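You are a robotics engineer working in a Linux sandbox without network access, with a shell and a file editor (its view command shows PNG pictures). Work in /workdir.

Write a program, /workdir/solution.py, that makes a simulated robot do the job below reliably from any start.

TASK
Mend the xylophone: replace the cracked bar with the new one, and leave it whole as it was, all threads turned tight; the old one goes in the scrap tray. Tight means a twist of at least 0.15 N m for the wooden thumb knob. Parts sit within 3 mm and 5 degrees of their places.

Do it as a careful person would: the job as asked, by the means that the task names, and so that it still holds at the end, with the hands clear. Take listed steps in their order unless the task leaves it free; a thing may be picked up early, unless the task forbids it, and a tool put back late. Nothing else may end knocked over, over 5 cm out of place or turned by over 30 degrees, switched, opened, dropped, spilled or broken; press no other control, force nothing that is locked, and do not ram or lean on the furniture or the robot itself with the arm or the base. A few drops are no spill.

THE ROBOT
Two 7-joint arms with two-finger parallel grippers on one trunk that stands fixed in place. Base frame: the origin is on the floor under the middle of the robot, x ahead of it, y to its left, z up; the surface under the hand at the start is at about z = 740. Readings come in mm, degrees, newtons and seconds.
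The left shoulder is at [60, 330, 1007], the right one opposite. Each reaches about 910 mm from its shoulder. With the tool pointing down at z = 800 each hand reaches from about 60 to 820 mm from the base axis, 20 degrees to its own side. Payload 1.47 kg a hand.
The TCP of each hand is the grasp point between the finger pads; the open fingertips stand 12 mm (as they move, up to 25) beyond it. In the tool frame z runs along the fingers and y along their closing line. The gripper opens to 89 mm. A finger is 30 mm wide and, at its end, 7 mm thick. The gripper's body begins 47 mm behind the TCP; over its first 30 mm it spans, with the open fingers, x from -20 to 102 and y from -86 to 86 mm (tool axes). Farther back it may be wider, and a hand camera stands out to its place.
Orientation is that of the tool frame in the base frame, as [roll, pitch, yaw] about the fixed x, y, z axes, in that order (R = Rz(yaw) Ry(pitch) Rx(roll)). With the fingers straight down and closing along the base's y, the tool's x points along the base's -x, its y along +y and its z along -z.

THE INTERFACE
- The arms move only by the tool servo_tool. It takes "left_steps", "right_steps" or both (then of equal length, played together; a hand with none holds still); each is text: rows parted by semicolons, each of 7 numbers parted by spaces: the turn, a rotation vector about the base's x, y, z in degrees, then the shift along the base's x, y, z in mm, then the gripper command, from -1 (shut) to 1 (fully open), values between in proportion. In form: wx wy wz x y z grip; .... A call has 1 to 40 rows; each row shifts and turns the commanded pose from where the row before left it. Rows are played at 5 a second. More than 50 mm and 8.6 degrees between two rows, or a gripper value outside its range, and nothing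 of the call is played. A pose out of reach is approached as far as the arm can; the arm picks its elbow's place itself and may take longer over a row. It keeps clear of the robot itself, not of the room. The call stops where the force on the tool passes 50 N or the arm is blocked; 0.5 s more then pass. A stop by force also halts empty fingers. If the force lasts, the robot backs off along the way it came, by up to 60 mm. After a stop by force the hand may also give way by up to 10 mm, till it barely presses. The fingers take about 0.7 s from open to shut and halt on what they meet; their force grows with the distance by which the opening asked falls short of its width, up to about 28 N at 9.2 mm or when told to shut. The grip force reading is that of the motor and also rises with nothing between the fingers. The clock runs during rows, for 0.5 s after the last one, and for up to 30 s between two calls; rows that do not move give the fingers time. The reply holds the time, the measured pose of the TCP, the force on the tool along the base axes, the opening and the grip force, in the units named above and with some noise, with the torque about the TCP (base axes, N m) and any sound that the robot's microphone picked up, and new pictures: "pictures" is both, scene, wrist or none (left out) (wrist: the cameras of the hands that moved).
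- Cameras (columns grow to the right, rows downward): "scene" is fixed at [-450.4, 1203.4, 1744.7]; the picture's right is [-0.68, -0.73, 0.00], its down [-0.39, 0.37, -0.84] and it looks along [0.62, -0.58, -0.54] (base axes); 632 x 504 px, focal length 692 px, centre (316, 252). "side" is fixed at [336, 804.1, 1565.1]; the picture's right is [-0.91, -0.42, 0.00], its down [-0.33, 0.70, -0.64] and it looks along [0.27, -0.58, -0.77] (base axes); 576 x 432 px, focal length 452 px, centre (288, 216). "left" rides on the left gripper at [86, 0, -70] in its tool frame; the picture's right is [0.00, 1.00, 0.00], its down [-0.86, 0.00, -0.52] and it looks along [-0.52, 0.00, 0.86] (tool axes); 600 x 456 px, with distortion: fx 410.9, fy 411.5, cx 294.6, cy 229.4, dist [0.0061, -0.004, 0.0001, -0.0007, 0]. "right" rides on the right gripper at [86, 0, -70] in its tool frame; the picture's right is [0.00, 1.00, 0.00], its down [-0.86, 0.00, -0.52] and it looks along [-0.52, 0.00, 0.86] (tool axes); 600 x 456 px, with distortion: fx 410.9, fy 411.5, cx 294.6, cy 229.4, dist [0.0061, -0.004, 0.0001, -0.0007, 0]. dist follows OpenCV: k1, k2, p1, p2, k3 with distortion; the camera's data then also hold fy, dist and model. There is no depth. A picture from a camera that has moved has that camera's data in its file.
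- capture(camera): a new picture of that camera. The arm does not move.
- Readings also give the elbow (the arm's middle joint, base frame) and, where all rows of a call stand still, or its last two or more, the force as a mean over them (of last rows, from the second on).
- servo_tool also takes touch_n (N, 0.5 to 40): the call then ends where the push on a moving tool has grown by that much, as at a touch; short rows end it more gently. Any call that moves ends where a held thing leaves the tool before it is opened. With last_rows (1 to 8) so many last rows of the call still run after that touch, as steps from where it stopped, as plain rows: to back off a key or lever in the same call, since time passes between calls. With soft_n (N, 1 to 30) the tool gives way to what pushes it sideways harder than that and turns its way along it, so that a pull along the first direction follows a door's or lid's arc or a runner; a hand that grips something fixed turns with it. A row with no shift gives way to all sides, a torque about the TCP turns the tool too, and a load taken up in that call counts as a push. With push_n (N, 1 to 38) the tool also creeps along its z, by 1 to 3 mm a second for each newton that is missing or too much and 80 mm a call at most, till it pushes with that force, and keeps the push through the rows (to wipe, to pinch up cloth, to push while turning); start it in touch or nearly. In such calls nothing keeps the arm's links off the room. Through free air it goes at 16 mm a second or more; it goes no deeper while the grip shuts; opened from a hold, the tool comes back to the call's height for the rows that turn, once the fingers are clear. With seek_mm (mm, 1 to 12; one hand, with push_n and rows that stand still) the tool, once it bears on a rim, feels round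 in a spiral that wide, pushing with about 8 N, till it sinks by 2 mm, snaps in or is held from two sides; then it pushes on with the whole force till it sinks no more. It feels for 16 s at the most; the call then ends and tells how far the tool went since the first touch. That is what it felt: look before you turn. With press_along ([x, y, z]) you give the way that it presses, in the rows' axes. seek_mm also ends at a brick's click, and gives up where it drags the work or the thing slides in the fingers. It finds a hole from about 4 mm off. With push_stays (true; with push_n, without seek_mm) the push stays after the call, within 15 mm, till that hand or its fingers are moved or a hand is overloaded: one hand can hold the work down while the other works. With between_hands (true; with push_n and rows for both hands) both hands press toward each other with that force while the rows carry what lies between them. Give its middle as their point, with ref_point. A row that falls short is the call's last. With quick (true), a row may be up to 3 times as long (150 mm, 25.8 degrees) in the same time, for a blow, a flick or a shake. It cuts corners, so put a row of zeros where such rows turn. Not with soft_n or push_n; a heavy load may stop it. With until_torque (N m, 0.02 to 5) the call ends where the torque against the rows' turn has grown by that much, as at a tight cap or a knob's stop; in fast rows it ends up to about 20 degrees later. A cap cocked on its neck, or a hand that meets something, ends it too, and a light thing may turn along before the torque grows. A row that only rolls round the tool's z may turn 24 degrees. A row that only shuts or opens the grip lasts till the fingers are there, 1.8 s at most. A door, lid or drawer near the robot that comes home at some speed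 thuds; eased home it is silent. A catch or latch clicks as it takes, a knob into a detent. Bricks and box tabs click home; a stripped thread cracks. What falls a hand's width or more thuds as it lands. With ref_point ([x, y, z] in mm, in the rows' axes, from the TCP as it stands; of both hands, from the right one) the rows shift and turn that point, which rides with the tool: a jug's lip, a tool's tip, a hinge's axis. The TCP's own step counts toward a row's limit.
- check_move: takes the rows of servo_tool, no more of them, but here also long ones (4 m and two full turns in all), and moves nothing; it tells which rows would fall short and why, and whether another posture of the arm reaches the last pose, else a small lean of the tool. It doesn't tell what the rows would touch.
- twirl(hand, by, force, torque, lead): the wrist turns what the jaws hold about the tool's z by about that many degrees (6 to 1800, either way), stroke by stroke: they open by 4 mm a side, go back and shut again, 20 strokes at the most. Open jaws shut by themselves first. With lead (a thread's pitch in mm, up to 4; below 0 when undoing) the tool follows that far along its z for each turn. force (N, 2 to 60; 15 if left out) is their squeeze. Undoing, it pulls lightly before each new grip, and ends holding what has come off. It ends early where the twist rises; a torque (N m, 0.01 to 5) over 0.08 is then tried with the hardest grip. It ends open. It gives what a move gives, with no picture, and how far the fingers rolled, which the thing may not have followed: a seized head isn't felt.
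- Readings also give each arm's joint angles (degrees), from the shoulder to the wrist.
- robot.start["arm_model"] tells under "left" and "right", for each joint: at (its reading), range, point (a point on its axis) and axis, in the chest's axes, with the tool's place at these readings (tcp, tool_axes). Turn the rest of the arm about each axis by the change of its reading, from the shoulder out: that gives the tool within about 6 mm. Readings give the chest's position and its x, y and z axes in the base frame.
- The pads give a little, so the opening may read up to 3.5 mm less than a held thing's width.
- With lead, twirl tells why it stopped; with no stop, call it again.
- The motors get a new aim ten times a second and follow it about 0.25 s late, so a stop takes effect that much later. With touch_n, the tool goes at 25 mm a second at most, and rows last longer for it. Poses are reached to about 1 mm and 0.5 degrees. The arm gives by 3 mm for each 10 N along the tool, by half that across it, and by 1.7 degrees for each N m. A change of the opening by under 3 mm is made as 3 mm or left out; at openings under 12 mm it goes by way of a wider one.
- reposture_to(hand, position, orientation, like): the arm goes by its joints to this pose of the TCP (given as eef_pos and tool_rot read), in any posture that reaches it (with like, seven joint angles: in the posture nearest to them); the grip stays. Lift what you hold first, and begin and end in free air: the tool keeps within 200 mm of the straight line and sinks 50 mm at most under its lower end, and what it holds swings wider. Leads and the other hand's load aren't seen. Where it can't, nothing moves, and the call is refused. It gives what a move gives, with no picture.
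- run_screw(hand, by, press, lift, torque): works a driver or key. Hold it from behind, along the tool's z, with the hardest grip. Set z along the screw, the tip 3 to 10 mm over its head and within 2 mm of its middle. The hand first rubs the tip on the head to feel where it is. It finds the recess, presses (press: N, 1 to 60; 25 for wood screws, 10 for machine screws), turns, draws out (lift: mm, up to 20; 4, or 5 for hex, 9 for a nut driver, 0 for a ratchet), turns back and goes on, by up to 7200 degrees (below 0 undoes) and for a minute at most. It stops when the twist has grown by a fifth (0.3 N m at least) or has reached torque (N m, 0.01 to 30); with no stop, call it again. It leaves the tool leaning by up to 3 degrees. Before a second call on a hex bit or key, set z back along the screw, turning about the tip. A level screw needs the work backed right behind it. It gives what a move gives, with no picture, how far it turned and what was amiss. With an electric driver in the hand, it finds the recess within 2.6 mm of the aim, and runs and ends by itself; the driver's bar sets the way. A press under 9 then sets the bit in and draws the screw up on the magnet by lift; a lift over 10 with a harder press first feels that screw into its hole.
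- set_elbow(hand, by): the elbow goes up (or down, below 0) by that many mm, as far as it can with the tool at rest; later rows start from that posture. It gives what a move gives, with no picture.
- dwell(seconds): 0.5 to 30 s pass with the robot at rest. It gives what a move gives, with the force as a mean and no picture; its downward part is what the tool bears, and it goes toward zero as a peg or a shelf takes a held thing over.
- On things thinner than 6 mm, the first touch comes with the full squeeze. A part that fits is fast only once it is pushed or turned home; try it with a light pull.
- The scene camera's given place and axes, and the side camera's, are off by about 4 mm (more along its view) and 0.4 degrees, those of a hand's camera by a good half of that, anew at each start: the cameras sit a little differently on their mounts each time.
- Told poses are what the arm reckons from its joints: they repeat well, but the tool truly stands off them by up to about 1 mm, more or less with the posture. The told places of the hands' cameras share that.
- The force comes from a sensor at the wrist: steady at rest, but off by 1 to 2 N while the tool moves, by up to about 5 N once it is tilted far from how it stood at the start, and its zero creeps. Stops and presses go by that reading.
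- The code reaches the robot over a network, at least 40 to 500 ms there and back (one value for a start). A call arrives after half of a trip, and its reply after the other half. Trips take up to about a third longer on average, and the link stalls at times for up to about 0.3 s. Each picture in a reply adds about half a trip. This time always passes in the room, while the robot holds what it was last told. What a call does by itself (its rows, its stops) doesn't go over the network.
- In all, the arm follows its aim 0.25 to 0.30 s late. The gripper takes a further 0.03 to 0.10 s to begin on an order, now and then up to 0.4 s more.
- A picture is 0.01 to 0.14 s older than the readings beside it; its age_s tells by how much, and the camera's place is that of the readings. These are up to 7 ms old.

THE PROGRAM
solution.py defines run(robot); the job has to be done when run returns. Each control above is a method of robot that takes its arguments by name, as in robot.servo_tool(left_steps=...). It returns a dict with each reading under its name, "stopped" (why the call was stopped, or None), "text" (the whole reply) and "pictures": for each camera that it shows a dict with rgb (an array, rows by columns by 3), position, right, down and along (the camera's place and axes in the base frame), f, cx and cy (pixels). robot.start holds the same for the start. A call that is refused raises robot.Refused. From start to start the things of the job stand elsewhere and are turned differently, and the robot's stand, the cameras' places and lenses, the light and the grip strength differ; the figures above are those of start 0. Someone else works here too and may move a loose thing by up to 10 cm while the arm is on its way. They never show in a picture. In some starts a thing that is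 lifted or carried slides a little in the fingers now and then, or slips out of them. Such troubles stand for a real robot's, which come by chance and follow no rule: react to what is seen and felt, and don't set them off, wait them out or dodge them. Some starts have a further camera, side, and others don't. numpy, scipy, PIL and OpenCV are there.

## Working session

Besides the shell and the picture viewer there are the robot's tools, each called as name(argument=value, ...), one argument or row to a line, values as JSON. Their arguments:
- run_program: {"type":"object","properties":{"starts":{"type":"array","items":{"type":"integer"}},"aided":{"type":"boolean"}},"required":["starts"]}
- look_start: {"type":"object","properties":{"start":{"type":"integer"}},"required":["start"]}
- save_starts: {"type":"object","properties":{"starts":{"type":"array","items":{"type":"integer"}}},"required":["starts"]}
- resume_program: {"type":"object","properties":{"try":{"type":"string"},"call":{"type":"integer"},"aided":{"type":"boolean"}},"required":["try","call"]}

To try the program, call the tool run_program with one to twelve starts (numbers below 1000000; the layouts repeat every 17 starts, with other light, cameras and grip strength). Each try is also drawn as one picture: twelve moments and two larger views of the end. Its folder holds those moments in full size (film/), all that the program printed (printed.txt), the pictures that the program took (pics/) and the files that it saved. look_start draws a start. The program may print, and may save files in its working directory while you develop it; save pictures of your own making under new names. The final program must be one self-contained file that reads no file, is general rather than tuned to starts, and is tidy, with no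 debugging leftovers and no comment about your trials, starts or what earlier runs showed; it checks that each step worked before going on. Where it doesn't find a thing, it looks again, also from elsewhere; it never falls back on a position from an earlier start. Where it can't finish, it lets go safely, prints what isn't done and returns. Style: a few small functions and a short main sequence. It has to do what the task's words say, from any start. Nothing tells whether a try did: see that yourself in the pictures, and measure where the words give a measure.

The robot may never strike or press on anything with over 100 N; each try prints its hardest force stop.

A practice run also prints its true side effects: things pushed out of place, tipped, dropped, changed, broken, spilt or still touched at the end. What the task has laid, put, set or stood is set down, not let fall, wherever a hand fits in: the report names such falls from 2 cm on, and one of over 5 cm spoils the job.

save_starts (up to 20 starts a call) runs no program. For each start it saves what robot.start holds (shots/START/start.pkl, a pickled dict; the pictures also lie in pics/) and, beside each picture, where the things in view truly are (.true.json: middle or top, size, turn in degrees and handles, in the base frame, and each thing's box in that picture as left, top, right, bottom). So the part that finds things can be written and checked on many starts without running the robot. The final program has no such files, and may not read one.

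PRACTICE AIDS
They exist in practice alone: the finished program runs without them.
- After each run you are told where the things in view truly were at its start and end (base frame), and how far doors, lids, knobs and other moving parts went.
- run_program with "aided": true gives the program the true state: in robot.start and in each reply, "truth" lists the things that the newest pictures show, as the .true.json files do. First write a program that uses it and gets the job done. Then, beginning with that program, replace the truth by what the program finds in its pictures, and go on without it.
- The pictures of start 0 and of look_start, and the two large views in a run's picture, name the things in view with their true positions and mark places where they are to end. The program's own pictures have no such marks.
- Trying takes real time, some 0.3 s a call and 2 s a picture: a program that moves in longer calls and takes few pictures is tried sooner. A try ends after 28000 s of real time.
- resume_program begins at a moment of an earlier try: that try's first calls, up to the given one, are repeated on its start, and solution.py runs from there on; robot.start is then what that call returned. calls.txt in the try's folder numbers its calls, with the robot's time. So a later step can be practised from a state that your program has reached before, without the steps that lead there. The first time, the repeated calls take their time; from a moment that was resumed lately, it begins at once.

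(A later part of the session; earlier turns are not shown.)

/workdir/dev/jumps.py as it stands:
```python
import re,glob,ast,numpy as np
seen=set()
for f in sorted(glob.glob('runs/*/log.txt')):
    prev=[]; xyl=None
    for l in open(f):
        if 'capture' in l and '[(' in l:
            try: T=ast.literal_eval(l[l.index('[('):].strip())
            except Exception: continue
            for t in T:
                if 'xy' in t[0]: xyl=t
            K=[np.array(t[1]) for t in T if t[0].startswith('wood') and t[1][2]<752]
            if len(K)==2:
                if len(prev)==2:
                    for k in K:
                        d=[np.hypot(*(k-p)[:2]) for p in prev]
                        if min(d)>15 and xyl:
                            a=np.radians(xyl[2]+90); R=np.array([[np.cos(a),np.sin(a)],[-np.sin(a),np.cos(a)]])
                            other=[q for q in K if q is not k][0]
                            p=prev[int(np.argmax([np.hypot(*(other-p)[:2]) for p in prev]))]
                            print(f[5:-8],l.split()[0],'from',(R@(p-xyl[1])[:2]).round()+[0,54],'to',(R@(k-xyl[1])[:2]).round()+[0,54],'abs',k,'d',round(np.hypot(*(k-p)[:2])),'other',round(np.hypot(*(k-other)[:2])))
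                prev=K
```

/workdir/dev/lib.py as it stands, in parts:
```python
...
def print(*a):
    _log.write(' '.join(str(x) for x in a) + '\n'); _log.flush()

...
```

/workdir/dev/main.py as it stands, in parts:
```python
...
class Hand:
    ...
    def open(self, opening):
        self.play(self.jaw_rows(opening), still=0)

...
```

run_program(
  starts=[137,145,132,134,111,150,151,152,153,154,155,156],
  aided=true,
)

```text
start 137: the program ran to its end; ended at 715 s after 297 calls; force stops 0; side effects: none; picture: runs/044_start137/film.png
truly, at the start (base frame, mm): toy xylophone middle [676.0, 78.0, 765.0], turned -90.0 degrees; red bar middle [676.0, 186.0, 776.0], turned -90.0 degrees; orange bar middle [676.0, 132.0, 776.0], turned -90.0 degrees; yellow bar middle [676.0, 78.0, 776.0], turned -90.0 degrees; new bar middle [668.0, 365.0, 758.0], turned -100.0 degrees; blue bar middle [676.0, -30.0, 776.0], turned -90.0 degrees; wooden thumb knob middle [626.0, 186.0, 790.0], turned -90.0 degrees; wooden thumb knob middle [726.0, 186.0, 790.0], turned -90.0 degrees; wooden thumb knob middle [629.0, 132.0, 790.0], turned -90.0 degrees; wooden thumb knob middle [723.0, 132.0, 790.0], turned -90.0 degrees; wooden thumb knob middle [632.0, 78.0, 790.0], turned -90.0 degrees; wooden thumb knob middle [719.0, 78.0, 790.0], turned -90.0 degrees; wooden thumb knob middle [636.0, 24.0, 790.0], turned -90.0 degrees; wooden thumb knob middle [716.0, 24.0, 790.0], turned -90.0 degrees; wooden thumb knob middle [639.0, -30.0, 790.0], turned -90.0 degrees; wooden thumb knob middle [713.0, -30.0, 790.0], turned -90.0 degrees
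truly, at the end (base frame, mm): toy xylophone middle [677.0, 81.0, 765.0], turned -90.0 degrees; red bar middle [677.0, 189.0, 776.0], turned -90.0 degrees; orange bar middle [677.0, 135.0, 776.0], turned -90.0 degrees; yellow bar middle [677.0, 81.0, 776.0], turned -90.0 degrees; new bar middle [678.0, 27.0, 776.0], turned -90.0 degrees; blue bar middle [678.0, -27.0, 776.0], turned -90.0 degrees; wooden thumb knob middle [627.0, 189.0, 790.0], turned -90.0 degrees; wooden thumb knob middle [727.0, 189.0, 790.0], turned -90.0 degrees; wooden thumb knob middle [630.0, 135.0, 790.0], turned -90.0 degrees; wooden thumb knob middle [724.0, 135.0, 790.0], turned -90.0 degrees; wooden thumb knob middle [634.0, 81.0, 790.0], turned -90.0 degrees; wooden thumb knob middle [721.0, 81.0, 790.0], turned -90.0 degrees; wooden thumb knob middle [637.0, 27.0, 790.0], turned 161.0 degrees; wooden thumb knob middle [718.0, 27.0, 790.0], turned 162.0 degrees; wooden thumb knob middle [640.0, -27.0, 790.0], turned -90.0 degrees; wooden thumb knob middle [715.0, -27.0, 790.0], turned -90.0 degrees
A part slipped out of the left hand.
The xylophone is mended.

start 145: the program ran to its end; ended at 718 s after 267 calls; force stops 0; side effects: none; picture: runs/044_start145/film.png
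truly, at the start (base frame, mm): toy xylophone middle [641.0, 113.0, 765.0], turned -90.0 degrees; red bar middle [641.0, 221.0, 776.0], turned -90.0 degrees; orange bar middle [641.0, 167.0, 776.0], turned -90.0 degrees; yellow bar middle [641.0, 113.0, 776.0], turned -90.0 degrees; new bar middle [636.0, 413.0, 758.0], turned -62.0 degrees; blue bar middle [641.0, 5.0, 776.0], turned -90.0 degrees; wooden thumb knob middle [591.0, 221.0, 790.0], turned -90.0 degrees; wooden thumb knob middle [690.0, 221.0, 790.0], turned -90.0 degrees; wooden thumb knob middle [594.0, 167.0, 790.0], turned -90.0 degrees; wooden thumb knob middle [687.0, 167.0, 790.0], turned -90.0 degrees; wooden thumb knob middle [597.0, 113.0, 790.0], turned -90.0 degrees; wooden thumb knob middle [684.0, 113.0, 790.0], turned -90.0 degrees; wooden thumb knob middle [600.0, 59.0, 790.0], turned -90.0 degrees; wooden thumb knob middle [681.0, 59.0, 790.0], turned -90.0 degrees; wooden thumb knob middle [603.0, 5.0, 790.0], turned -90.0 degrees; wooden thumb knob middle [678.0, 5.0, 790.0], turned -90.0 degrees
truly, at the end (base frame, mm): toy xylophone middle [641.0, 114.0, 765.0], turned -90.0 degrees; red bar middle [641.0, 222.0, 776.0], turned -90.0 degrees; orange bar middle [641.0, 168.0, 776.0], turned -90.0 degrees; yellow bar middle [641.0, 114.0, 776.0], turned -90.0 degrees; new bar middle [641.0, 60.0, 776.0], turned -90.0 degrees; blue bar middle [641.0, 6.0, 776.0], turned -90.0 degrees; wooden thumb knob middle [591.0, 222.0, 790.0], turned -90.0 degrees; wooden thumb knob middle [691.0, 222.0, 790.0], turned -90.0 degrees; wooden thumb knob middle [594.0, 168.0, 790.0], turned -90.0 degrees; wooden thumb knob middle [688.0, 168.0, 790.0], turned -90.0 degrees; wooden thumb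 knob middle [597.0, 114.0, 790.0], turned -90.0 degrees; wooden thumb knob middle [684.0, 114.0, 790.0], turned -90.0 degrees; wooden thumb knob middle [600.0, 60.0, 790.0], turned 171.0 degrees; wooden thumb knob middle [681.0, 60.0, 790.0], turned 169.0 degrees; wooden thumb knob middle [603.0, 6.0, 790.0], turned -90.0 degrees; wooden thumb knob middle [678.0, 6.0, 790.0], turned -90.0 degrees
The xylophone is mended.

start 132: the program ran to its end; ended at 706 s after 275 calls; force stops 0; side effects: none; picture: runs/044_start132/film.png
truly, at the start (base frame, mm): toy xylophone middle [711.0, 184.0, 765.0], turned -90.0 degrees; red bar middle [711.0, 292.0, 776.0], turned -90.0 degrees; orange bar middle [711.0, 238.0, 776.0], turned -90.0 degrees; yellow bar middle [711.0, 184.0, 776.0], turned -90.0 degrees; new bar middle [710.0, 469.0, 758.0], turned -100.0 degrees; blue bar middle [711.0, 76.0, 776.0], turned -90.0 degrees; wooden thumb knob middle [662.0, 292.0, 790.0], turned -90.0 degrees; wooden thumb knob middle [761.0, 292.0, 790.0], turned -90.0 degrees; wooden thumb knob middle [665.0, 238.0, 790.0], turned -90.0 degrees; wooden thumb knob middle [758.0, 238.0, 790.0], turned -90.0 degrees; wooden thumb knob middle [668.0, 184.0, 790.0], turned -90.0 degrees; wooden thumb knob middle [755.0, 184.0, 790.0], turned -90.0 degrees; wooden thumb knob middle [671.0, 130.0, 790.0], turned -90.0 degrees; wooden thumb knob middle [752.0, 130.0, 790.0], turned -90.0 degrees; wooden thumb knob middle [674.0, 76.0, 790.0], turned -90.0 degrees; wooden thumb knob middle [749.0, 76.0, 790.0], turned -90.0 degrees
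truly, at the end (base frame, mm): toy xylophone middle [710.0, 183.0, 765.0], turned -90.0 degrees; red bar middle [710.0, 291.0, 776.0], turned -90.0 degrees; orange bar middle [710.0, 237.0, 776.0], turned -90.0 degrees; yellow bar middle [710.0, 183.0, 776.0], turned -90.0 degrees; new bar middle [710.0, 129.0, 776.0], turned -89.0 degrees; blue bar middle [710.0, 75.0, 776.0], turned -90.0 degrees; wooden thumb knob middle [660.0, 291.0, 790.0], turned -90.0 degrees; wooden thumb knob middle [760.0, 291.0, 790.0], turned -90.0 degrees; wooden thumb knob middle [663.0, 237.0, 790.0], turned -90.0 degrees; wooden thumb knob middle [757.0, 237.0, 790.0], turned -90.0 degrees; wooden thumb knob middle [667.0, 183.0, 790.0], turned -90.0 degrees; wooden thumb knob middle [754.0, 183.0, 790.0], turned -90.0 degrees; wooden thumb knob middle [670.0, 129.0, 790.0], turned -174.0 degrees; wooden thumb knob middle [751.0, 129.0, 790.0], turned -178.0 degrees; wooden thumb knob middle [673.0, 75.0, 790.0], turned -90.0 degrees; wooden thumb knob middle [747.0, 75.0, 790.0], turned -90.0 degrees
The xylophone is mended.

start 134: the program ran to its end; ended at 718 s after 286 calls; force stops 0; side effects: none; picture: runs/044_start134/film.png
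truly, at the start (base frame, mm): toy xylophone middle [641.0, 43.0, 765.0], turned -90.0 degrees; red bar middle [641.0, 151.0, 776.0], turned -90.0 degrees; orange bar middle [641.0, 97.0, 776.0], turned -90.0 degrees; yellow bar middle [641.0, 43.0, 776.0], turned -90.0 degrees; new bar middle [626.0, 341.0, 758.0], turned -106.0 degrees; blue bar middle [641.0, -65.0, 776.0], turned -90.0 degrees; wooden thumb knob middle [591.0, 151.0, 790.0], turned -90.0 degrees; wooden thumb knob middle [690.0, 151.0, 790.0], turned -90.0 degrees; wooden thumb knob middle [594.0, 97.0, 790.0], turned -90.0 degrees; wooden thumb knob middle [687.0, 97.0, 790.0], turned -90.0 degrees; wooden thumb knob middle [597.0, 43.0, 790.0], turned -90.0 degrees; wooden thumb knob middle [684.0, 43.0, 790.0], turned -90.0 degrees; wooden thumb knob middle [600.0, -11.0, 790.0], turned -90.0 degrees; wooden thumb knob middle [681.0, -11.0, 790.0], turned -90.0 degrees; wooden thumb knob middle [603.0, -65.0, 790.0], turned -90.0 degrees; wooden thumb knob middle [678.0, -65.0, 790.0], turned -90.0 degrees
truly, at the end (base frame, mm): toy xylophone middle [639.0, 39.0, 765.0], turned -91.0 degrees; red bar middle [640.0, 147.0, 776.0], turned -91.0 degrees; orange bar middle [639.0, 93.0, 776.0], turned -91.0 degrees; yellow bar middle [639.0, 39.0, 776.0], turned -91.0 degrees; new bar middle [638.0, -16.0, 776.0], turned -90.0 degrees; blue bar middle [638.0, -69.0, 776.0], turned -91.0 degrees; wooden thumb knob middle [590.0, 147.0, 790.0], turned -91.0 degrees; wooden thumb knob middle [690.0, 146.0, 790.0], turned -91.0 degrees; wooden thumb knob middle [593.0, 93.0, 790.0], turned -91.0 degrees; wooden thumb knob middle [686.0, 92.0, 790.0], turned -91.0 degrees; wooden thumb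 knob middle [595.0, 39.0, 790.0], turned -91.0 degrees; wooden thumb knob middle [682.0, 38.0, 790.0], turned -91.0 degrees; wooden thumb knob middle [598.0, -15.0, 790.0], turned 166.0 degrees; wooden thumb knob middle [678.0, -16.0, 790.0], turned 135.0 degrees; wooden thumb knob middle [600.0, -69.0, 790.0], turned -91.0 degrees; wooden thumb knob middle [675.0, -70.0, 790.0], turned -91.0 degrees
The xylophone is mended.

start 111: the program ran to its end; ended at 620 s after 276 calls; force stops 0; side effects: none; picture: runs/044_start111/film.png
truly, at the start (base frame, mm): toy xylophone middle [641.0, 113.0, 765.0], turned -90.0 degrees; red bar middle [641.0, 221.0, 776.0], turned -90.0 degrees; orange bar middle [641.0, 167.0, 776.0], turned -90.0 degrees; yellow bar middle [641.0, 113.0, 776.0], turned -90.0 degrees; new bar middle [636.0, 413.0, 758.0], turned -62.0 degrees; blue bar middle [641.0, 5.0, 776.0], turned -90.0 degrees; wooden thumb knob middle [591.0, 221.0, 790.0], turned -90.0 degrees; wooden thumb knob middle [690.0, 221.0, 790.0], turned -90.0 degrees; wooden thumb knob middle [594.0, 167.0, 790.0], turned -90.0 degrees; wooden thumb knob middle [687.0, 167.0, 790.0], turned -90.0 degrees; wooden thumb knob middle [597.0, 113.0, 790.0], turned -90.0 degrees; wooden thumb knob middle [684.0, 113.0, 790.0], turned -90.0 degrees; wooden thumb knob middle [600.0, 59.0, 790.0], turned -90.0 degrees; wooden thumb knob middle [681.0, 59.0, 790.0], turned -90.0 degrees; wooden thumb knob middle [603.0, 5.0, 790.0], turned -90.0 degrees; wooden thumb knob middle [678.0, 5.0, 790.0], turned -90.0 degrees
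truly, at the end (base frame, mm): toy xylophone middle [640.0, 111.0, 765.0], turned -90.0 degrees; red bar middle [641.0, 219.0, 776.0], turned -90.0 degrees; orange bar middle [641.0, 165.0, 776.0], turned -90.0 degrees; yellow bar middle [640.0, 111.0, 776.0], turned -90.0 degrees; new bar middle [641.0, 57.0, 776.0], turned -91.0 degrees; blue bar middle [640.0, 3.0, 776.0], turned -90.0 degrees; wooden thumb knob middle [591.0, 219.0, 790.0], turned -90.0 degrees; wooden thumb knob middle [691.0, 218.0, 790.0], turned -90.0 degrees; wooden thumb knob middle [594.0, 165.0, 790.0], turned -90.0 degrees; wooden thumb knob middle [687.0, 164.0, 790.0], turned -90.0 degrees; wooden thumb knob middle [597.0, 111.0, 790.0], turned -90.0 degrees; wooden thumb knob middle [684.0, 111.0, 790.0], turned -90.0 degrees; wooden thumb knob middle [600.0, 57.0, 790.0], turned 169.0 degrees; wooden thumb knob middle [681.0, 57.0, 790.0], turned 171.0 degrees; wooden thumb knob middle [603.0, 3.0, 790.0], turned -90.0 degrees; wooden thumb knob middle [677.0, 3.0, 790.0], turned -90.0 degrees
The xylophone is mended.

start 150: the program ran to its end; ended at 629 s after 257 calls; force stops 0; side effects: none; picture: runs/044_start150/film.png
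truly, at the start (base frame, mm): toy xylophone middle [535.0, 78.0, 765.0], turned -90.0 degrees; red bar middle [535.0, 186.0, 776.0], turned -90.0 degrees; orange bar middle [535.0, 132.0, 776.0], turned -90.0 degrees; yellow bar middle [535.0, 78.0, 776.0], turned -90.0 degrees; new bar middle [531.0, 380.0, 758.0], turned -74.0 degrees; blue bar middle [535.0, -30.0, 776.0], turned -90.0 degrees; wooden thumb knob middle [485.0, 186.0, 790.0], turned -90.0 degrees; wooden thumb knob middle [584.0, 186.0, 790.0], turned -90.0 degrees; wooden thumb knob middle [488.0, 132.0, 790.0], turned -90.0 degrees; wooden thumb knob middle [581.0, 132.0, 790.0], turned -90.0 degrees; wooden thumb knob middle [491.0, 78.0, 790.0], turned -90.0 degrees; wooden thumb knob middle [578.0, 78.0, 790.0], turned -90.0 degrees; wooden thumb knob middle [494.0, 24.0, 790.0], turned -90.0 degrees; wooden thumb knob middle [575.0, 24.0, 790.0], turned -90.0 degrees; wooden thumb knob middle [497.0, -30.0, 790.0], turned -90.0 degrees; wooden thumb knob middle [572.0, -30.0, 790.0], turned -90.0 degrees
truly, at the end (base frame, mm): toy xylophone middle [535.0, 79.0, 765.0], turned -90.0 degrees; red bar middle [535.0, 187.0, 776.0], turned -90.0 degrees; orange bar middle [535.0, 133.0, 776.0], turned -90.0 degrees; yellow bar middle [535.0, 79.0, 776.0], turned -90.0 degrees; new bar middle [535.0, 24.0, 776.0], turned -90.0 degrees; blue bar middle [535.0, -29.0, 776.0], turned -90.0 degrees; wooden thumb knob middle [485.0, 187.0, 790.0], turned -90.0 degrees; wooden thumb knob middle [585.0, 187.0, 790.0], turned -90.0 degrees; wooden thumb knob middle [488.0, 133.0, 790.0], turned -90.0 degrees; wooden thumb knob middle [582.0, 133.0, 790.0], turned -90.0 degrees; wooden thumb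 knob middle [491.0, 79.0, 790.0], turned -90.0 degrees; wooden thumb knob middle [578.0, 79.0, 790.0], turned -90.0 degrees; wooden thumb knob middle [494.0, 25.0, 790.0], turned 124.0 degrees; wooden thumb knob middle [575.0, 25.0, 790.0], turned 163.0 degrees; wooden thumb knob middle [497.0, -29.0, 790.0], turned -90.0 degrees; wooden thumb knob middle [572.0, -29.0, 790.0], turned -90.0 degrees
The xylophone is mended.

start 151: the program ran to its end; ended at 669 s after 283 calls; force stops 0; side effects: none; picture: runs/044_start151/film.png
truly, at the start (base frame, mm): toy xylophone middle [641.0, 43.0, 765.0], turned -90.0 degrees; red bar middle [641.0, 151.0, 776.0], turned -90.0 degrees; orange bar middle [641.0, 97.0, 776.0], turned -90.0 degrees; yellow bar middle [641.0, 43.0, 776.0], turned -90.0 degrees; new bar middle [626.0, 341.0, 758.0], turned -106.0 degrees; blue bar middle [641.0, -65.0, 776.0], turned -90.0 degrees; wooden thumb knob middle [591.0, 151.0, 790.0], turned -90.0 degrees; wooden thumb knob middle [690.0, 151.0, 790.0], turned -90.0 degrees; wooden thumb knob middle [594.0, 97.0, 790.0], turned -90.0 degrees; wooden thumb knob middle [687.0, 97.0, 790.0], turned -90.0 degrees; wooden thumb knob middle [597.0, 43.0, 790.0], turned -90.0 degrees; wooden thumb knob middle [684.0, 43.0, 790.0], turned -90.0 degrees; wooden thumb knob middle [600.0, -11.0, 790.0], turned -90.0 degrees; wooden thumb knob middle [681.0, -11.0, 790.0], turned -90.0 degrees; wooden thumb knob middle [603.0, -65.0, 790.0], turned -90.0 degrees; wooden thumb knob middle [678.0, -65.0, 790.0], turned -90.0 degrees
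truly, at the end (base frame, mm): toy xylophone middle [638.0, 43.0, 765.0], turned -91.0 degrees; red bar middle [639.0, 151.0, 776.0], turned -91.0 degrees; orange bar middle [639.0, 97.0, 776.0], turned -91.0 degrees; yellow bar middle [638.0, 43.0, 776.0], turned -91.0 degrees; new bar middle [638.0, -10.0, 776.0], turned -91.0 degrees; blue bar middle [637.0, -65.0, 776.0], turned -91.0 degrees; wooden thumb knob middle [589.0, 152.0, 790.0], turned -91.0 degrees; wooden thumb knob middle [689.0, 151.0, 790.0], turned -91.0 degrees; wooden thumb knob middle [592.0, 98.0, 790.0], turned -91.0 degrees; wooden thumb knob middle [685.0, 97.0, 790.0], turned -91.0 degrees; wooden thumb knob middle [595.0, 44.0, 790.0], turned -91.0 degrees; wooden thumb knob middle [682.0, 43.0, 790.0], turned -91.0 degrees; wooden thumb knob middle [597.0, -10.0, 790.0], turned 170.0 degrees; wooden thumb knob middle [678.0, -11.0, 790.0], turned 153.0 degrees; wooden thumb knob middle [600.0, -64.0, 790.0], turned -91.0 degrees; wooden thumb knob middle [674.0, -65.0, 790.0], turned -91.0 degrees
The xylophone is mended.

start 152: the program ran to its end; ended at 623 s after 264 calls; force stops 0; side effects: none; picture: runs/044_start152/film.png
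truly, at the start (base frame, mm): toy xylophone middle [641.0, 113.0, 765.0], turned -90.0 degrees; red bar middle [641.0, 221.0, 776.0], turned -90.0 degrees; orange bar middle [641.0, 167.0, 776.0], turned -90.0 degrees; yellow bar middle [641.0, 113.0, 776.0], turned -90.0 degrees; new bar middle [621.0, 404.0, 758.0], turned -85.0 degrees; blue bar middle [641.0, 5.0, 776.0], turned -90.0 degrees; wooden thumb knob middle [591.0, 221.0, 790.0], turned -90.0 degrees; wooden thumb knob middle [690.0, 221.0, 790.0], turned -90.0 degrees; wooden thumb knob middle [594.0, 167.0, 790.0], turned -90.0 degrees; wooden thumb knob middle [687.0, 167.0, 790.0], turned -90.0 degrees; wooden thumb knob middle [597.0, 113.0, 790.0], turned -90.0 degrees; wooden thumb knob middle [684.0, 113.0, 790.0], turned -90.0 degrees; wooden thumb knob middle [600.0, 59.0, 790.0], turned -90.0 degrees; wooden thumb knob middle [681.0, 59.0, 790.0], turned -90.0 degrees; wooden thumb knob middle [603.0, 5.0, 790.0], turned -90.0 degrees; wooden thumb knob middle [678.0, 5.0, 790.0], turned -90.0 degrees
truly, at the end (base frame, mm): toy xylophone middle [637.0, 111.0, 765.0], turned -91.0 degrees; red bar middle [639.0, 219.0, 776.0], turned -91.0 degrees; orange bar middle [638.0, 165.0, 776.0], turned -91.0 degrees; yellow bar middle [637.0, 111.0, 776.0], turned -91.0 degrees; new bar middle [637.0, 58.0, 776.0], turned -91.0 degrees; blue bar middle [635.0, 3.0, 776.0], turned -91.0 degrees; wooden thumb knob middle [589.0, 220.0, 790.0], turned -91.0 degrees; wooden thumb knob middle [688.0, 219.0, 790.0], turned -91.0 degrees; wooden thumb knob middle [591.0, 166.0, 790.0], turned -91.0 degrees; wooden thumb knob middle [684.0, 165.0, 790.0], turned -91.0 degrees; wooden thumb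 knob middle [593.0, 112.0, 790.0], turned -91.0 degrees; wooden thumb knob middle [680.0, 111.0, 790.0], turned -91.0 degrees; wooden thumb knob middle [596.0, 58.0, 790.0], turned 168.0 degrees; wooden thumb knob middle [677.0, 57.0, 790.0], turned 172.0 degrees; wooden thumb knob middle [598.0, 4.0, 790.0], turned -91.0 degrees; wooden thumb knob middle [673.0, 3.0, 790.0], turned -91.0 degrees
The xylophone is mended.

start 153: the program ran to its end; ended at 653 s after 256 calls; force stops 0; side effects: none; picture: runs/044_start153/film.png
truly, at the start (base frame, mm): toy xylophone middle [641.0, 255.0, 765.0], turned -90.0 degrees; red bar middle [641.0, 363.0, 776.0], turned -90.0 degrees; orange bar middle [641.0, 309.0, 776.0], turned -90.0 degrees; yellow bar middle [641.0, 255.0, 776.0], turned -90.0 degrees; new bar middle [647.0, 557.0, 758.0], turned -98.0 degrees; blue bar middle [641.0, 147.0, 776.0], turned -90.0 degrees; wooden thumb knob middle [591.0, 363.0, 790.0], turned -90.0 degrees; wooden thumb knob middle [690.0, 363.0, 790.0], turned -90.0 degrees; wooden thumb knob middle [594.0, 309.0, 790.0], turned -90.0 degrees; wooden thumb knob middle [687.0, 309.0, 790.0], turned -90.0 degrees; wooden thumb knob middle [597.0, 255.0, 790.0], turned -90.0 degrees; wooden thumb knob middle [684.0, 255.0, 790.0], turned -90.0 degrees; wooden thumb knob middle [600.0, 201.0, 790.0], turned -90.0 degrees; wooden thumb knob middle [681.0, 201.0, 790.0], turned -90.0 degrees; wooden thumb knob middle [603.0, 147.0, 790.0], turned -90.0 degrees; wooden thumb knob middle [678.0, 147.0, 790.0], turned -90.0 degrees
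truly, at the end (base frame, mm): toy xylophone middle [641.0, 255.0, 765.0], turned -90.0 degrees; red bar middle [641.0, 363.0, 776.0], turned -90.0 degrees; orange bar middle [641.0, 309.0, 776.0], turned -90.0 degrees; yellow bar middle [641.0, 255.0, 776.0], turned -90.0 degrees; new bar middle [642.0, 201.0, 776.0], turned -90.0 degrees; blue bar middle [641.0, 147.0, 776.0], turned -90.0 degrees; wooden thumb knob middle [591.0, 363.0, 790.0], turned -90.0 degrees; wooden thumb knob middle [691.0, 364.0, 790.0], turned -90.0 degrees; wooden thumb knob middle [595.0, 309.0, 790.0], turned -90.0 degrees; wooden thumb knob middle [688.0, 310.0, 790.0], turned -90.0 degrees; wooden thumb knob middle [598.0, 255.0, 790.0], turned -90.0 degrees; wooden thumb knob middle [685.0, 256.0, 790.0], turned -90.0 degrees; wooden thumb knob middle [601.0, 201.0, 790.0], turned 159.0 degrees; wooden thumb knob middle [682.0, 202.0, 790.0], turned -165.0 degrees; wooden thumb knob middle [604.0, 147.0, 790.0], turned -90.0 degrees; wooden thumb knob middle [679.0, 148.0, 790.0], turned -90.0 degrees
The xylophone is mended.

start 154: the program ran to its end; ended at 718 s after 288 calls; force stops 0; side effects: none; picture: runs/044_start154/film.png
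truly, at the start (base frame, mm): toy xylophone middle [676.0, 78.0, 765.0], turned -90.0 degrees; red bar middle [676.0, 186.0, 776.0], turned -90.0 degrees; orange bar middle [676.0, 132.0, 776.0], turned -90.0 degrees; yellow bar middle [676.0, 78.0, 776.0], turned -90.0 degrees; new bar middle [668.0, 365.0, 758.0], turned -100.0 degrees; blue bar middle [676.0, -30.0, 776.0], turned -90.0 degrees; wooden thumb knob middle [626.0, 186.0, 790.0], turned -90.0 degrees; wooden thumb knob middle [726.0, 186.0, 790.0], turned -90.0 degrees; wooden thumb knob middle [629.0, 132.0, 790.0], turned -90.0 degrees; wooden thumb knob middle [723.0, 132.0, 790.0], turned -90.0 degrees; wooden thumb knob middle [632.0, 78.0, 790.0], turned -90.0 degrees; wooden thumb knob middle [719.0, 78.0, 790.0], turned -90.0 degrees; wooden thumb knob middle [636.0, 24.0, 790.0], turned -90.0 degrees; wooden thumb knob middle [716.0, 24.0, 790.0], turned -90.0 degrees; wooden thumb knob middle [639.0, -30.0, 790.0], turned -90.0 degrees; wooden thumb knob middle [713.0, -30.0, 790.0], turned -90.0 degrees
truly, at the end (base frame, mm): toy xylophone middle [673.0, 72.0, 765.0], turned -91.0 degrees; red bar middle [675.0, 180.0, 776.0], turned -91.0 degrees; orange bar middle [674.0, 126.0, 776.0], turned -91.0 degrees; yellow bar middle [673.0, 72.0, 776.0], turned -91.0 degrees; new bar middle [671.0, 18.0, 776.0], turned -91.0 degrees; blue bar middle [670.0, -36.0, 776.0], turned -91.0 degrees; wooden thumb knob middle [625.0, 181.0, 790.0], turned -91.0 degrees; wooden thumb knob middle [725.0, 179.0, 790.0], turned -91.0 degrees; wooden thumb knob middle [627.0, 127.0, 790.0], turned -91.0 degrees; wooden thumb knob middle [720.0, 125.0, 790.0], turned -91.0 degrees; wooden thumb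 knob middle [629.0, 73.0, 790.0], turned -91.0 degrees; wooden thumb knob middle [716.0, 71.0, 790.0], turned -91.0 degrees; wooden thumb knob middle [631.0, 19.0, 790.0], turned 154.0 degrees; wooden thumb knob middle [712.0, 17.0, 790.0], turned 138.0 degrees; wooden thumb knob middle [633.0, -35.0, 790.0], turned -91.0 degrees; wooden thumb knob middle [707.0, -37.0, 790.0], turned -91.0 degrees
The xylophone is mended.

start 155: the program ran to its end; ended at 727 s after 302 calls; force stops 0; side effects: none; picture: runs/044_start155/film.png
truly, at the start (base frame, mm): toy xylophone middle [605.0, 7.0, 765.0], turned -90.0 degrees; red bar middle [605.0, 115.0, 776.0], turned -90.0 degrees; orange bar middle [605.0, 61.0, 776.0], turned -90.0 degrees; yellow bar middle [605.0, 7.0, 776.0], turned -90.0 degrees; new bar middle [602.0, 309.0, 758.0], turned -101.0 degrees; blue bar middle [605.0, -101.0, 776.0], turned -90.0 degrees; wooden thumb knob middle [555.0, 115.0, 790.0], turned -90.0 degrees; wooden thumb knob middle [655.0, 115.0, 790.0], turned -90.0 degrees; wooden thumb knob middle [559.0, 61.0, 790.0], turned -90.0 degrees; wooden thumb knob middle [652.0, 61.0, 790.0], turned -90.0 degrees; wooden thumb knob middle [562.0, 7.0, 790.0], turned -90.0 degrees; wooden thumb knob middle [649.0, 7.0, 790.0], turned -90.0 degrees; wooden thumb knob middle [565.0, -47.0, 790.0], turned -90.0 degrees; wooden thumb knob middle [646.0, -47.0, 790.0], turned -90.0 degrees; wooden thumb knob middle [568.0, -101.0, 790.0], turned -90.0 degrees; wooden thumb knob middle [643.0, -101.0, 790.0], turned -90.0 degrees
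truly, at the end (base frame, mm): toy xylophone middle [604.0, 7.0, 765.0], turned -91.0 degrees; red bar middle [605.0, 115.0, 776.0], turned -91.0 degrees; orange bar middle [604.0, 61.0, 776.0], turned -91.0 degrees; yellow bar middle [604.0, 7.0, 776.0], turned -91.0 degrees; new bar middle [604.0, -47.0, 776.0], turned -91.0 degrees; blue bar middle [603.0, -101.0, 776.0], turned -91.0 degrees; wooden thumb knob middle [555.0, 116.0, 790.0], turned -90.0 degrees; wooden thumb knob middle [655.0, 115.0, 790.0], turned -90.0 degrees; wooden thumb knob middle [558.0, 62.0, 790.0], turned -90.0 degrees; wooden thumb knob middle [651.0, 61.0, 790.0], turned -90.0 degrees; wooden thumb knob middle [560.0, 8.0, 790.0], turned -90.0 degrees; wooden thumb knob middle [647.0, 7.0, 790.0], turned -90.0 degrees; wooden thumb knob middle [563.0, -46.0, 790.0], turned 175.0 degrees; wooden thumb knob middle [644.0, -47.0, 790.0], turned 176.0 degrees; wooden thumb knob middle [566.0, -100.0, 790.0], turned -90.0 degrees; wooden thumb knob middle [640.0, -101.0, 790.0], turned -90.0 degrees
The xylophone is mended.

start 156: the program ran to its end; ended at 668 s after 283 calls; force stops 0; side effects: none; picture: runs/044_start156/film.png
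truly, at the start (base frame, mm): toy xylophone middle [638.0, 117.0, 765.0], turned -98.0 degrees; red bar middle [652.0, 224.0, 776.0], turned -98.0 degrees; orange bar middle [645.0, 171.0, 776.0], turned -98.0 degrees; yellow bar middle [638.0, 117.0, 776.0], turned -98.0 degrees; new bar middle [640.0, 405.0, 758.0], turned -94.0 degrees; blue bar middle [623.0, 10.0, 776.0], turned -98.0 degrees; wooden thumb knob middle [603.0, 231.0, 790.0], turned -98.0 degrees; wooden thumb knob middle [701.0, 218.0, 790.0], turned -98.0 degrees; wooden thumb knob middle [599.0, 177.0, 790.0], turned -98.0 degrees; wooden thumb knob middle [691.0, 164.0, 790.0], turned -98.0 degrees; wooden thumb knob middle [594.0, 123.0, 790.0], turned -98.0 degrees; wooden thumb knob middle [681.0, 111.0, 790.0], turned -98.0 degrees; wooden thumb knob middle [590.0, 69.0, 790.0], turned -98.0 degrees; wooden thumb knob middle [670.0, 58.0, 790.0], turned -98.0 degrees; wooden thumb knob middle [586.0, 15.0, 790.0], turned -98.0 degrees; wooden thumb knob middle [660.0, 5.0, 790.0], turned -98.0 degrees
truly, at the end (base frame, mm): toy xylophone middle [638.0, 115.0, 765.0], turned -99.0 degrees; red bar middle [654.0, 222.0, 776.0], turned -99.0 degrees; orange bar middle [646.0, 169.0, 776.0], turned -99.0 degrees; yellow bar middle [638.0, 115.0, 776.0], turned -99.0 degrees; new bar middle [630.0, 61.0, 776.0], turned -98.0 degrees; blue bar middle [622.0, 8.0, 776.0], turned -99.0 degrees; wooden thumb knob middle [605.0, 229.0, 790.0], turned -99.0 degrees; wooden thumb knob middle [703.0, 215.0, 790.0], turned -99.0 degrees; wooden thumb knob middle [600.0, 176.0, 790.0], turned -99.0 degrees; wooden thumb knob middle [692.0, 162.0, 790.0], turned -99.0 degrees; wooden thumb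 knob middle [595.0, 122.0, 790.0], turned -99.0 degrees; wooden thumb knob middle [681.0, 109.0, 790.0], turned -99.0 degrees; wooden thumb knob middle [590.0, 68.0, 790.0], turned 152.0 degrees; wooden thumb knob middle [670.0, 56.0, 790.0], turned 174.0 degrees; wooden thumb knob middle [585.0, 14.0, 790.0], turned -99.0 degrees; wooden thumb knob middle [659.0, 3.0, 790.0], turned -99.0 degrees
The xylophone is mended.
```

```bash
cd /workdir; python3 dev/sumry.py '044_*' | cut -c1-260; python3 dev/jumps.py; cat dev/rot.py | head -40; python3 dev/rot.py '044_*' 2>&1 | tail -30
```

```text
044_start111 J1max 84 | reposr@109 
044_start132 J1max 60 | slide@16 slide@266 
044_start134 J1max 69 | slide@16 reposr@116 slide@277 
044_start137 J1max 65 | slide@16 reposr@115 @153 STOP the held thing left the tool; the commanded pose is now lift_bar=F@153 slide@287 
044_start145 J1max 77 | reposr@107 
044_start150 J1max 167 |  
044_start151 J1max 78 | slide@16 reposr@116 slide@274 
044_start152 J1max 83 | reposr@105 
044_start153 J1max 157 |  
044_start154 J1max 71 | slide@16 reposr@115 slide@279 
044_start155 J1max 127 | reposr@107 pinch_knob=F@168 pick_knob=F@168 pick_knob=F@189 
044_start156 J1max 104 | search@12 search@13 reposr@110 tighten=F@212 
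018_start8 #195 from [-127.   32.] to [-164.   97.] abs [477 293 748] d 74 other 128
028_start134 #183 from [-130.   34.] to [-188.   17.] abs [446   6 748] d 60 other 75
042_start200 #32 from [-108.   96.] to [-121.   36.] abs [572 171 748] d 61 other 67
043_start205 #32 from [-95.  72.] to [-155.   58.] abs [501  92 748] d 62 other 92
044_start155 #172 from [-128.   31.] to [-187.   22.] abs [417 -24 748] d 60 other 79
044_start155 #192 from [-187.   22.] to [-174.   83.] abs [430  37 748] d 62 other 123
# rotation of the hand from thread start to seat, and parked knob yaws
import sys,re,glob
for run in sorted(sum((glob.glob('runs/'+a) for a in sys.argv[1:]),[])):
    T=open(run+'/log.txt').read(); out=[]
    for m in re.finditer(r'> screw_down(.*?)< screw_down  = (\w+)',T,re.S):
        tot=288; prev=None; parts=[]
        for l in m[1].split('\n'):
            q=re.search(r'servo l (\d+) d \S+ \S+ \S+ (\S+) \| p .* r \S+ \S+ (\S+) J .* op (\S+) (STOP)?',l)
            if not q: continue
            yaw=float(q[3])
            if float(q[4])<28 and float(q[2])<-30:
                d=(prev-yaw+10)%360-10
                if d>280 and not parts: tot+=d
                else: parts.append(int(d))
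            prev=yaw
        out.append(f'{int(tot+parts[0])}+{parts[1:]}')
    park=[]
    for m in re.finditer(r'< stand_knob.*?capture left (\[.*?\])\n',T,re.S):
        park.append([k[2] for k in eval(m[1]) if k[0]=='wooden'])
    print(run[5:],*out,'parked',park[-1] if park else '')
044_start111 2157+[90, 18] 2162+[89, 0] parked [42, 48]
044_start132 2169+[89, 10] 2170+[90, 11] parked [52, 54]
044_start134 2167+[89, 0] 2168+[90, 9] parked [53, 41]
044_start137 2162+[89, 17] 2163+[89, 20] parked [42, 45]
044_start145 2163+[89, 17] 2162+[89, 19] parked [42, 47]
044_start150 2167+[89, 0] 2168+[89, 1] parked [51, 39]
044_start151 2166+[89, 0] 2165+[89, 8] parked [54, 41]
044_start152 2167+[90, 13] 2163+[89, 0] parked [42, 47]
044_start153 2162+[89, 1] 2170+[89, 0] parked [56, 48]
044_start154 2170+[89, 56] 2168+[89, 0] parked [41, 45]
044_start155 2162+[89, 5] 2171+[90, 8] parked [50, 54]
044_start156 2257+[89, 59, 1, 89, 26] 2180+[89, 3] parked [42, 47]
```

```bash
cd /workdir && python3 - <<'EOF'
import pickle,glob
f=sorted(glob.glob('shots/*/start.pkl'))[0]
s=pickle.load(open(f,'rb')); print(s['arm_model']['left']['range'])
EOF
for r in 044_start150 044_start153; do echo $r; grep -v '< match\|< fit' runs/$r/log.txt | awk '/> put_on_knob/{p=1} p' | grep -v capture | sed 's/ F [-0-9. ]* T / T /' | grep -B3 -A3 'lean\|pick_knob\|start_thread\|repos' | cut -c1-150 | head -70; done
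```

```text
[[-175.0, 175.0], [-116.0, 118.0], [-175.0, 175.0], [-3.0, 181.0], [-175.0, 175.0], [-95.0, 178.0], [-175.0, 175.0]]
044_start150
   #144 358.5 servo l 5 d 47.1 0.5 15.5 -0.2 | p 535.0 23.1 875.9 r 179.8 -0.2 -0.1 J 56 25 -26 23 T 0.0 op 40.0 
  < find  = [534.3 23.9 776. 0. 0. -0.2]
 < draw_near  = None
 > pick_knob (left, knob) 
  > find (left, knob, 200) {'lean': 20}
   #146 361.6 servo l 7 d -198.7 31.8 60.0 0.1 | p 336.1 55.3 936.2 r -180.0 -19.9 -0.3 J 72 -22 -20 74 T 0.0 op 40.0 
  < find  = [404.7 54.9 748. 0. -0. -0. ]
  > pinch_knob (left, [404.7 54.9 740. 0. -0. -90. ]) 
--
  < pinch_knob  = True
  #155 379.2 servo l 6 d 0.0 0.0 0.0 90.0 | p 404.8 55.6 768.0 r -179.8 -0.4 0.3 J 100 32 -60 6 T 0.0 op 34.7 
  #156 380.4 servo l 1 d 0.0 0.0 0.0 0.0 | p 404.8 55.7 768.0 r -179.8 -0.4 0.2 J 100 32 -60 6 T -0.01 op 24.8 
 < pick_knob  = True
 > start_thread (left, xylophone, 40.30) 
  > find (left, xylophone, 57.00) 
   #157 381.9 servo l 4 d 0.0 0.0 65.0 0.0 | p 404.7 55.6 833.2 r -179.6 0.0 0.2 J 112 25 -75 14 T 0.0 op 24.8 
   #158 383.7 servo l 5 d 129.6 -31.7 -0.2 -0.4 | p 534.0 23.7 832.5 r -179.9 -0.2 -0.2 J 79 42 -56 7 T 0.01 op 24.8 
--
  #161 390.8 servo l 2 d -1.6 0.4 -0.6 0.2 | p 575.3 24.0 832.7 r 179.9 0.2 137.0 J 79 60 -71 135 T 0.01 op 24.8 
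  #162 393.5 servo l 10 d 0.0 0.0 -22.8 0.0 | p 574.8 23.9 815.6 r 179.9 0.2 137.0 J 79 61 -70 135 T 0.02 op 24.8 STOP stopped in row 10 (left hand): 
  #163 398.1 servo l 19 d 0.0 0.0 1.7 -288.0 | p 574.7 24.2 815.0 r -180.0 0.0 -151.1 J 51 37 -25 -132 T 0.02 op 24.8 
 < start_thread  = True
 > screw_down (left, [574.9 23.7 808.9 0. -0. 0. ]) 
  #164 402.7 servo l 14 d 0.0 0.0 0.0 276.3 | p 574.3 24.1 816.2 r 179.9 -0.2 125.4 J 78 60 -68 124 T 0.01 op 34.7 
  #165 404.1 servo l 2 d 0.4 0.1 -2.1 -0.2 | p 574.9 24.7 814.0 r -179.9 0.2 125.3 J 78 60 -68 123 T 0.0 op 34.7 
--
   #201 494.0 servo l 3 d -40.3 0.1 15.8 7.6 | p 534.1 23.9 876.0 r 179.7 0.1 -0.2 J 80 37 -58 9 T 0.01 op 34.7 
  < find  = [534.5 23.8 776. 0. 0. -0.3]
 < draw_near  = None
 > pick_knob (left, knob) 
  > find (left, knob, 200) {'lean': 20}
   #203 497.1 servo l 7 d -198.1 -32.7 59.9 0.3 | p 336.6 -8.4 935.6 r -179.8 -19.9 0.1 J 160 37 -108 34 T 0.0 op 34.7 
  < find  = [404.3 -8.5 748. 0. -0. -0. ]
  > pinch_knob (left, [404.3 -8.5 740. 0. -0. -90. ]) 
--
  < pinch_knob  = True
  #210 512.0 servo l 6 d 0.0 0.0 0.0 90.0 | p 404.7 -8.8 767.9 r -179.9 -0.1 0.2 J 167 -40 -120 79 T 0.01 op 34.7 
  #211 513.2 servo l 1 d 0.0 0.0 0.0 0.0 | p 404.6 -8.9 767.8 r -179.9 -0.1 0.1 J 167 -40 -120 79 T 0.01 op 24.8 
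 < pick_knob  = True
 > start_thread (left, xylophone, -40.30) 
  > find (left, xylophone, 57.00) 
   #212 514.8 servo l 4 d 0.0 0.0 65.2 0.0 | p 404.3 -9.4 833.7 r -179.9 -0.1 0.1 J 159 -34 -109 74 T -0.01 op 24.8 
   #213 516.5 servo l 5 d 130.2 33.2 -0.7 -0.4 | p 535.1 24.6 832.0 r -179.9 -0.1 0.1 J 163 -45 -118 61 T 0.01 op 24.8 
--
  #216 522.0 servo l 2 d 0.4 0.8 -0.2 0.3 | p 494.9 23.5 833.4 r 179.9 0.0 82.9 J 165 -35 -123 142 T 0.0 op 24.8 
  #217 524.6 servo l 10 d 0.0 0.0 -23.2 0.0 | p 494.0 23.7 815.9 r 179.9 0.0 82.9 J 166 -36 -124 143 T -0.01 op 24.8 STOP stopped in row 10 (left hand
  #218 529.2 servo l 19 d 0.0 0.0 1.7 -288.0 | p 494.3 24.3 815.1 r 179.9 0.0 154.8 J 152 -69 -95 -128 T -0.02 op 24.8 
 < start_thread  = True
 > screw_down (left, [494.5 23.9 809.2 0. -0. 0. ]) 
  #219 533.9 servo l 14 d 0.0 0.0 0.0 272.2 | p 494.9 23.5 817.3 r 179.9 -0.1 67.0 J 165 -37 -123 128 T 0.0 op 34.7 
  #220 535.0 servo l 2 d -0.6 0.8 -3.0 0.0 | p 493.9 24.3 814.0 r 179.9 -0.1 66.8 J 165 -37 -124 128 T 0.01 op 34.7 
044_start153
   #146 380.1 servo l 5 d 45.0 0.7 16.0 0.1 | p 642.7 201.9 875.5 r 179.7 0.0 0.2 J 30 31 -22 3 T 0.01 op 40.0 
  < find  = [642.8 202.2 776.1 0. 0. 0.4]
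 < draw_near  = None
 > pick_knob (left, knob) 
  > find (left, knob, 200) {'lean': 20}
   #148 383.5 servo l 7 d -196.7 32.5 60.4 -0.1 | p 446.0 234.4 936.6 r -179.7 -20.3 0.0 J 37 -25 -22 35 T 0.01 op 40.0 
  < find  = [514. 234.4 748. 0. -0. 0. ]
  > pinch_knob (left, [514. 234.4 740. 0. -0. -90. ]) 
--
  < pinch_knob  = True
  #156 400.9 servo l 6 d 0.0 0.0 0.0 90.0 | p 514.2 234.8 766.0 r -179.8 -0.1 0.1 J 68 34 -56 -19 T 0.0 op 34.8 
  #157 402.4 servo l 1 d 0.0 0.0 0.0 0.0 | p 514.1 234.8 766.0 r -179.8 -0.1 0.0 J 68 34 -56 -19 T 0.0 op 24.9 
 < pick_knob  = True
 > start_thread (left, xylophone, 40.30) 
  > find (left, xylophone, 57.00) 
   #158 404.0 servo l 4 d 0.0 0.0 67.1 0.0 | p 514.1 234.5 833.1 r -179.8 -0.1 0.0 J 77 26 -68 -12 T -0.01 op 24.9 
   #159 405.9 servo l 5 d 128.7 -32.3 -0.0 0.4 | p 643.1 201.6 832.4 r 179.9 0.1 0.4 J 52 46 -53 -11 T 0.0 op 24.9 
--
  #161 412.2 servo l 22 d 39.9 0.6 0.6 155.4 | p 682.9 202.1 833.2 r 179.9 0.1 155.8 J 53 64 -70 138 T 0.0 op 24.9 
  #162 415.1 servo l 10 d 0.0 0.0 -23.2 0.0 | p 683.3 202.2 814.2 r 180.0 0.2 155.7 J 53 65 -68 137 T -0.01 op 24.9 STOP stopped in row 10 (left hand)
  #163 419.7 servo l 19 d 0.0 0.0 1.7 -288.0 | p 681.9 201.8 813.3 r -179.9 -0.1 -132.1 J 32 45 -28 -133 T -0.03 op 24.9 
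 < start_thread  = True
 > screw_down (left, [683. 202.2 809. 0. -0. 0. ]) 
  #164 424.4 servo l 14 d 0.0 0.0 0.0 277.7 | p 682.6 202.4 815.0 r 179.8 0.0 145.7 J 52 65 -68 128 T 0.01 op 34.8 
  #165 425.7 servo l 2 d -0.7 -0.6 -0.8 -0.1 | p 682.1 202.0 814.6 r -179.9 -0.1 145.6 J 52 65 -67 128 T 0.0 op 34.8 
--
   #201 515.6 servo l 3 d -39.2 0.8 15.5 -9.8 | p 642.7 201.7 875.7 r -180.0 -0.1 0.6 J 54 43 -56 -9 T -0.01 op 34.8 
  < find  = [641.3 201.8 776.2 0. 0. 0. ]
 < draw_near  = None
 > pick_knob (left, knob) 
  > find (left, knob, 200) {'lean': 20}
   #203 519.0 servo l 7 d -199.6 -31.6 60.2 -0.6 | p 443.1 170.2 935.9 r -180.0 -19.7 -0.1 J 144 37 -120 -2 T 0.05 op 34.8 
  < find  = [511.1 170.1 748. 0. -0. 0. ]
  > pinch_knob (left, [511.1 170.1 740. 0. -0. -90. ]) 
--
  < pinch_knob  = True
  #210 534.5 servo l 6 d 0.0 0.0 0.0 90.0 | p 511.5 170.1 765.4 r 180.0 -0.1 -0.1 J 155 -29 -136 43 T 0.0 op 34.8 
  #211 535.7 servo l 1 d 0.0 0.0 0.0 0.0 | p 511.5 170.1 765.4 r 180.0 -0.1 0.0 J 155 -29 -136 43 T 0.0 op 24.9 
 < pick_knob  = True
 > start_thread (left, xylophone, -40.30) 
  > find (left, xylophone, 57.00) 
   #212 537.4 servo l 4 d 0.0 0.0 67.8 0.0 | p 510.2 170.5 833.1 r 180.0 -0.1 0.0 J 147 -20 -125 36 T 0.0 op 24.9 
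   #213 539.2 servo l 5 d 131.1 31.3 0.1 0.0 | p 641.8 201.4 832.9 r -179.9 -0.1 0.0 J 157 -41 -136 32 T 0.0 op 24.9 
--
  #215 544.4 servo l 16 d -40.5 0.5 0.0 111.8 | p 601.6 201.7 833.4 r 179.9 0.0 111.7 J 155 -33 -136 143 T -0.01 op 24.9 
  #216 547.3 servo l 10 d 0.0 0.0 -23.4 0.0 | p 600.8 201.2 813.4 r 179.9 0.0 111.6 J 156 -35 -137 144 T 0.0 op 24.9 STOP stopped in row 10 (left hand
  #217 551.9 servo l 19 d 0.0 0.0 1.7 -288.0 | p 601.5 201.1 813.4 r -180.0 0.0 -176.3 J 135 -66 -100 -124 T -0.02 op 24.9 
 < start_thread  = True
 > screw_down (left, [601.3 201.9 808.9 0. -0. 0. ]) 
  #218 556.6 servo l 14 d 0.0 0.0 0.0 268.3 | p 601.5 201.8 814.5 r -179.9 0.2 92.2 J 152 -37 -133 127 T 0.01 op 35.7 
  #219 557.9 servo l 2 d 0.0 -0.7 -0.4 -0.2 | p 601.6 200.6 814.4 r 179.7 0.0 92.1 J 152 -37 -133 127 T 0.0 op 35.7 
```

```bash
cd /workdir && sed -n 20,62p runs/044_start156/log.txt | cut -c1-200 | sed 's/ F [-0-9. ]* T / T /'; grep -n '#212 ' runs/044_start156/log.txt | cut -c1-30
```

```text
  #11 capture left [('toy xy', [638, 117, 765], -98, 0), ('new ba', [640, 405, 758], -94, 0)]
  < fit ((pic7, pic9, pic11), (red, orange, yellow, blue)) = ([630.3 64. 776.1 0.1 -0. -7.9], [ 1.1 1.1 -0.4 0.4 0.2 -0. ], 70.00)
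 < calibrate  = None
 < match (pic0, new bar) = ([470.8 285. 765. 0. 0. -18. ], 0.00)
 < match (pic0, new bar) = ([660.8 102.9 765. 0. 0. 48. ], 0.11)
 < match (pic0, new bar) = ([ 67.2 -348.3 765. 0. 0. -24. ], 0.00)
 > find (left, new bar) {'lean': 27.0}
  #12 capture scene [('toy xy', [638, 117, 765], -98, 0), ('new ba', [640, 405, 758], -94, 0)]
  < match (pic12, new bar) = ([ 83. -356.2 765. 0. 0. -12. ], 0.00)
  #13 capture side [('toy xy', [638, 117, 765], -98, 0), ('new ba', [640, 405, 758], -94, 0)]
  < match (pic13, new bar) = ([637.1 403.7 765. 0. 0. 0. ], 0.98)
  #14 30.3 servo l 10 d -39.0 341.8 -31.2 7.8 | p 591.5 403.5 853.5 r -179.8 -26.9 0.2 J -15 11 8 -20 T 0.0 op 88.9 
  #15 capture left [('toy xy', [638, 117, 765], -98, 0), ('new ba', [640, 405, 758], -94, 0)]
  < match (pic15, new bar) = ([639.3 405.9 765. 0. 0. -6. ], 0.46)
  < fit ((pic15), (green)) = ([639.2 404.9 757.8 0. -0.1 -3.7], [ 1.1 1.1 -0.4 0.4 0.2 -0. ], 36.00)
 < find  = [639.2 404.9 757.8 0. -0.1 -3.7]
 < match (pic0, scrap tray) = ([320.8 441.5 752. 0. 0. -90. ], 0.34)
 < match (pic0, scrap tray) = ([ 626.4 -186.8 752. 0. 0. 6. ], 0.90)
 < match (pic0, scrap tray) = ([ 626.4 -186.8 752. 0. 0. 6. ], 0.86)
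< survey  = None
> take_off_knob (_, -40.30) 
 > draw_near (_) 
  > find (left, xylophone) 
   #16 32.4 servo l 2 d 0.0 0.0 6.5 0.0 | p 591.5 403.8 860.5 r -179.8 -26.9 0.3 J -15 9 8 -19 T -0.01 op 88.9 
   #17 35.3 servo l 10 d 38.8 -339.8 15.6 -8.2 | p 630.5 63.4 876.1 r 179.9 0.0 -8.0 J 18 36 9 20 T -0.01 op 88.9 
   #18 capture left [('toy xy', [638, 117, 765], -98, 0), ('new ba', [640, 405, 758], -94, 0)]
   < match (pic18, xylophone) = ([626.8 64. 776. 0. 0. -8. ], 0.39)
   < fit ((pic18), (red, orange, yellow, blue)) = ([630.3 63.8 776.1 -0. 0. -7.8], [ 1.1 1.1 -0.4 0.4 0.2 -0. ], 78.83)
  < find  = [630.3 63.8 776.1 -0. 0. -7.8]
 < draw_near  = None
 > free_spot (left, [497.1 49.6 776.1]) 
  #19 37.2 servo l 1 d 0.0 0.0 0.0 0.0 | p 630.5 63.5 876.1 r 179.9 0.0 -8.0 J 18 36 9 20 T -0.01 op 88.9 
  #20 39.3 servo l 7 d -201.8 -13.9 51.8 8.0 | p 429.2 49.9 927.5 r 179.8 -20.1 0.1 J 27 -7 13 55 T 0.0 op 88.9 
  #21 capture left [('toy xy', [638, 117, 765], -98, 0), ('new ba', [640, 405, 758], -94, 0)]
 < free_spot  = [497.1 49.6 740. ]
 > draw_near (_) 
  > find (left, xylophone) 
   #22 41.8 servo l 7 d 201.1 13.9 -51.4 -7.9 | p 629.4 63.6 875.5 r -180.0 0.3 -8.2 J 17 36 10 21 T -0.01 op 88.9 
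   #23 capture left [('toy xy', [638, 117, 765], -98, 0), ('new ba', [640, 405, 758], -94, 0)]
   < match (pic23, xylophone) = ([626.8 63.8 776. 0. 0. -8. ], 0.36)
   < fit ((pic23), (red, orange, yellow, blue)) = ([630.2 64.2 775.9 -0. 0. -7.8], [ 1.1 1.1 -0.4 0.4 0.2 -0. ], 67.66)
  < find  = [630.2 64.2 775.9 -0. 0. -7.8]
 < draw_near  = None
382:   #212 508.7 servo l 22 d
```

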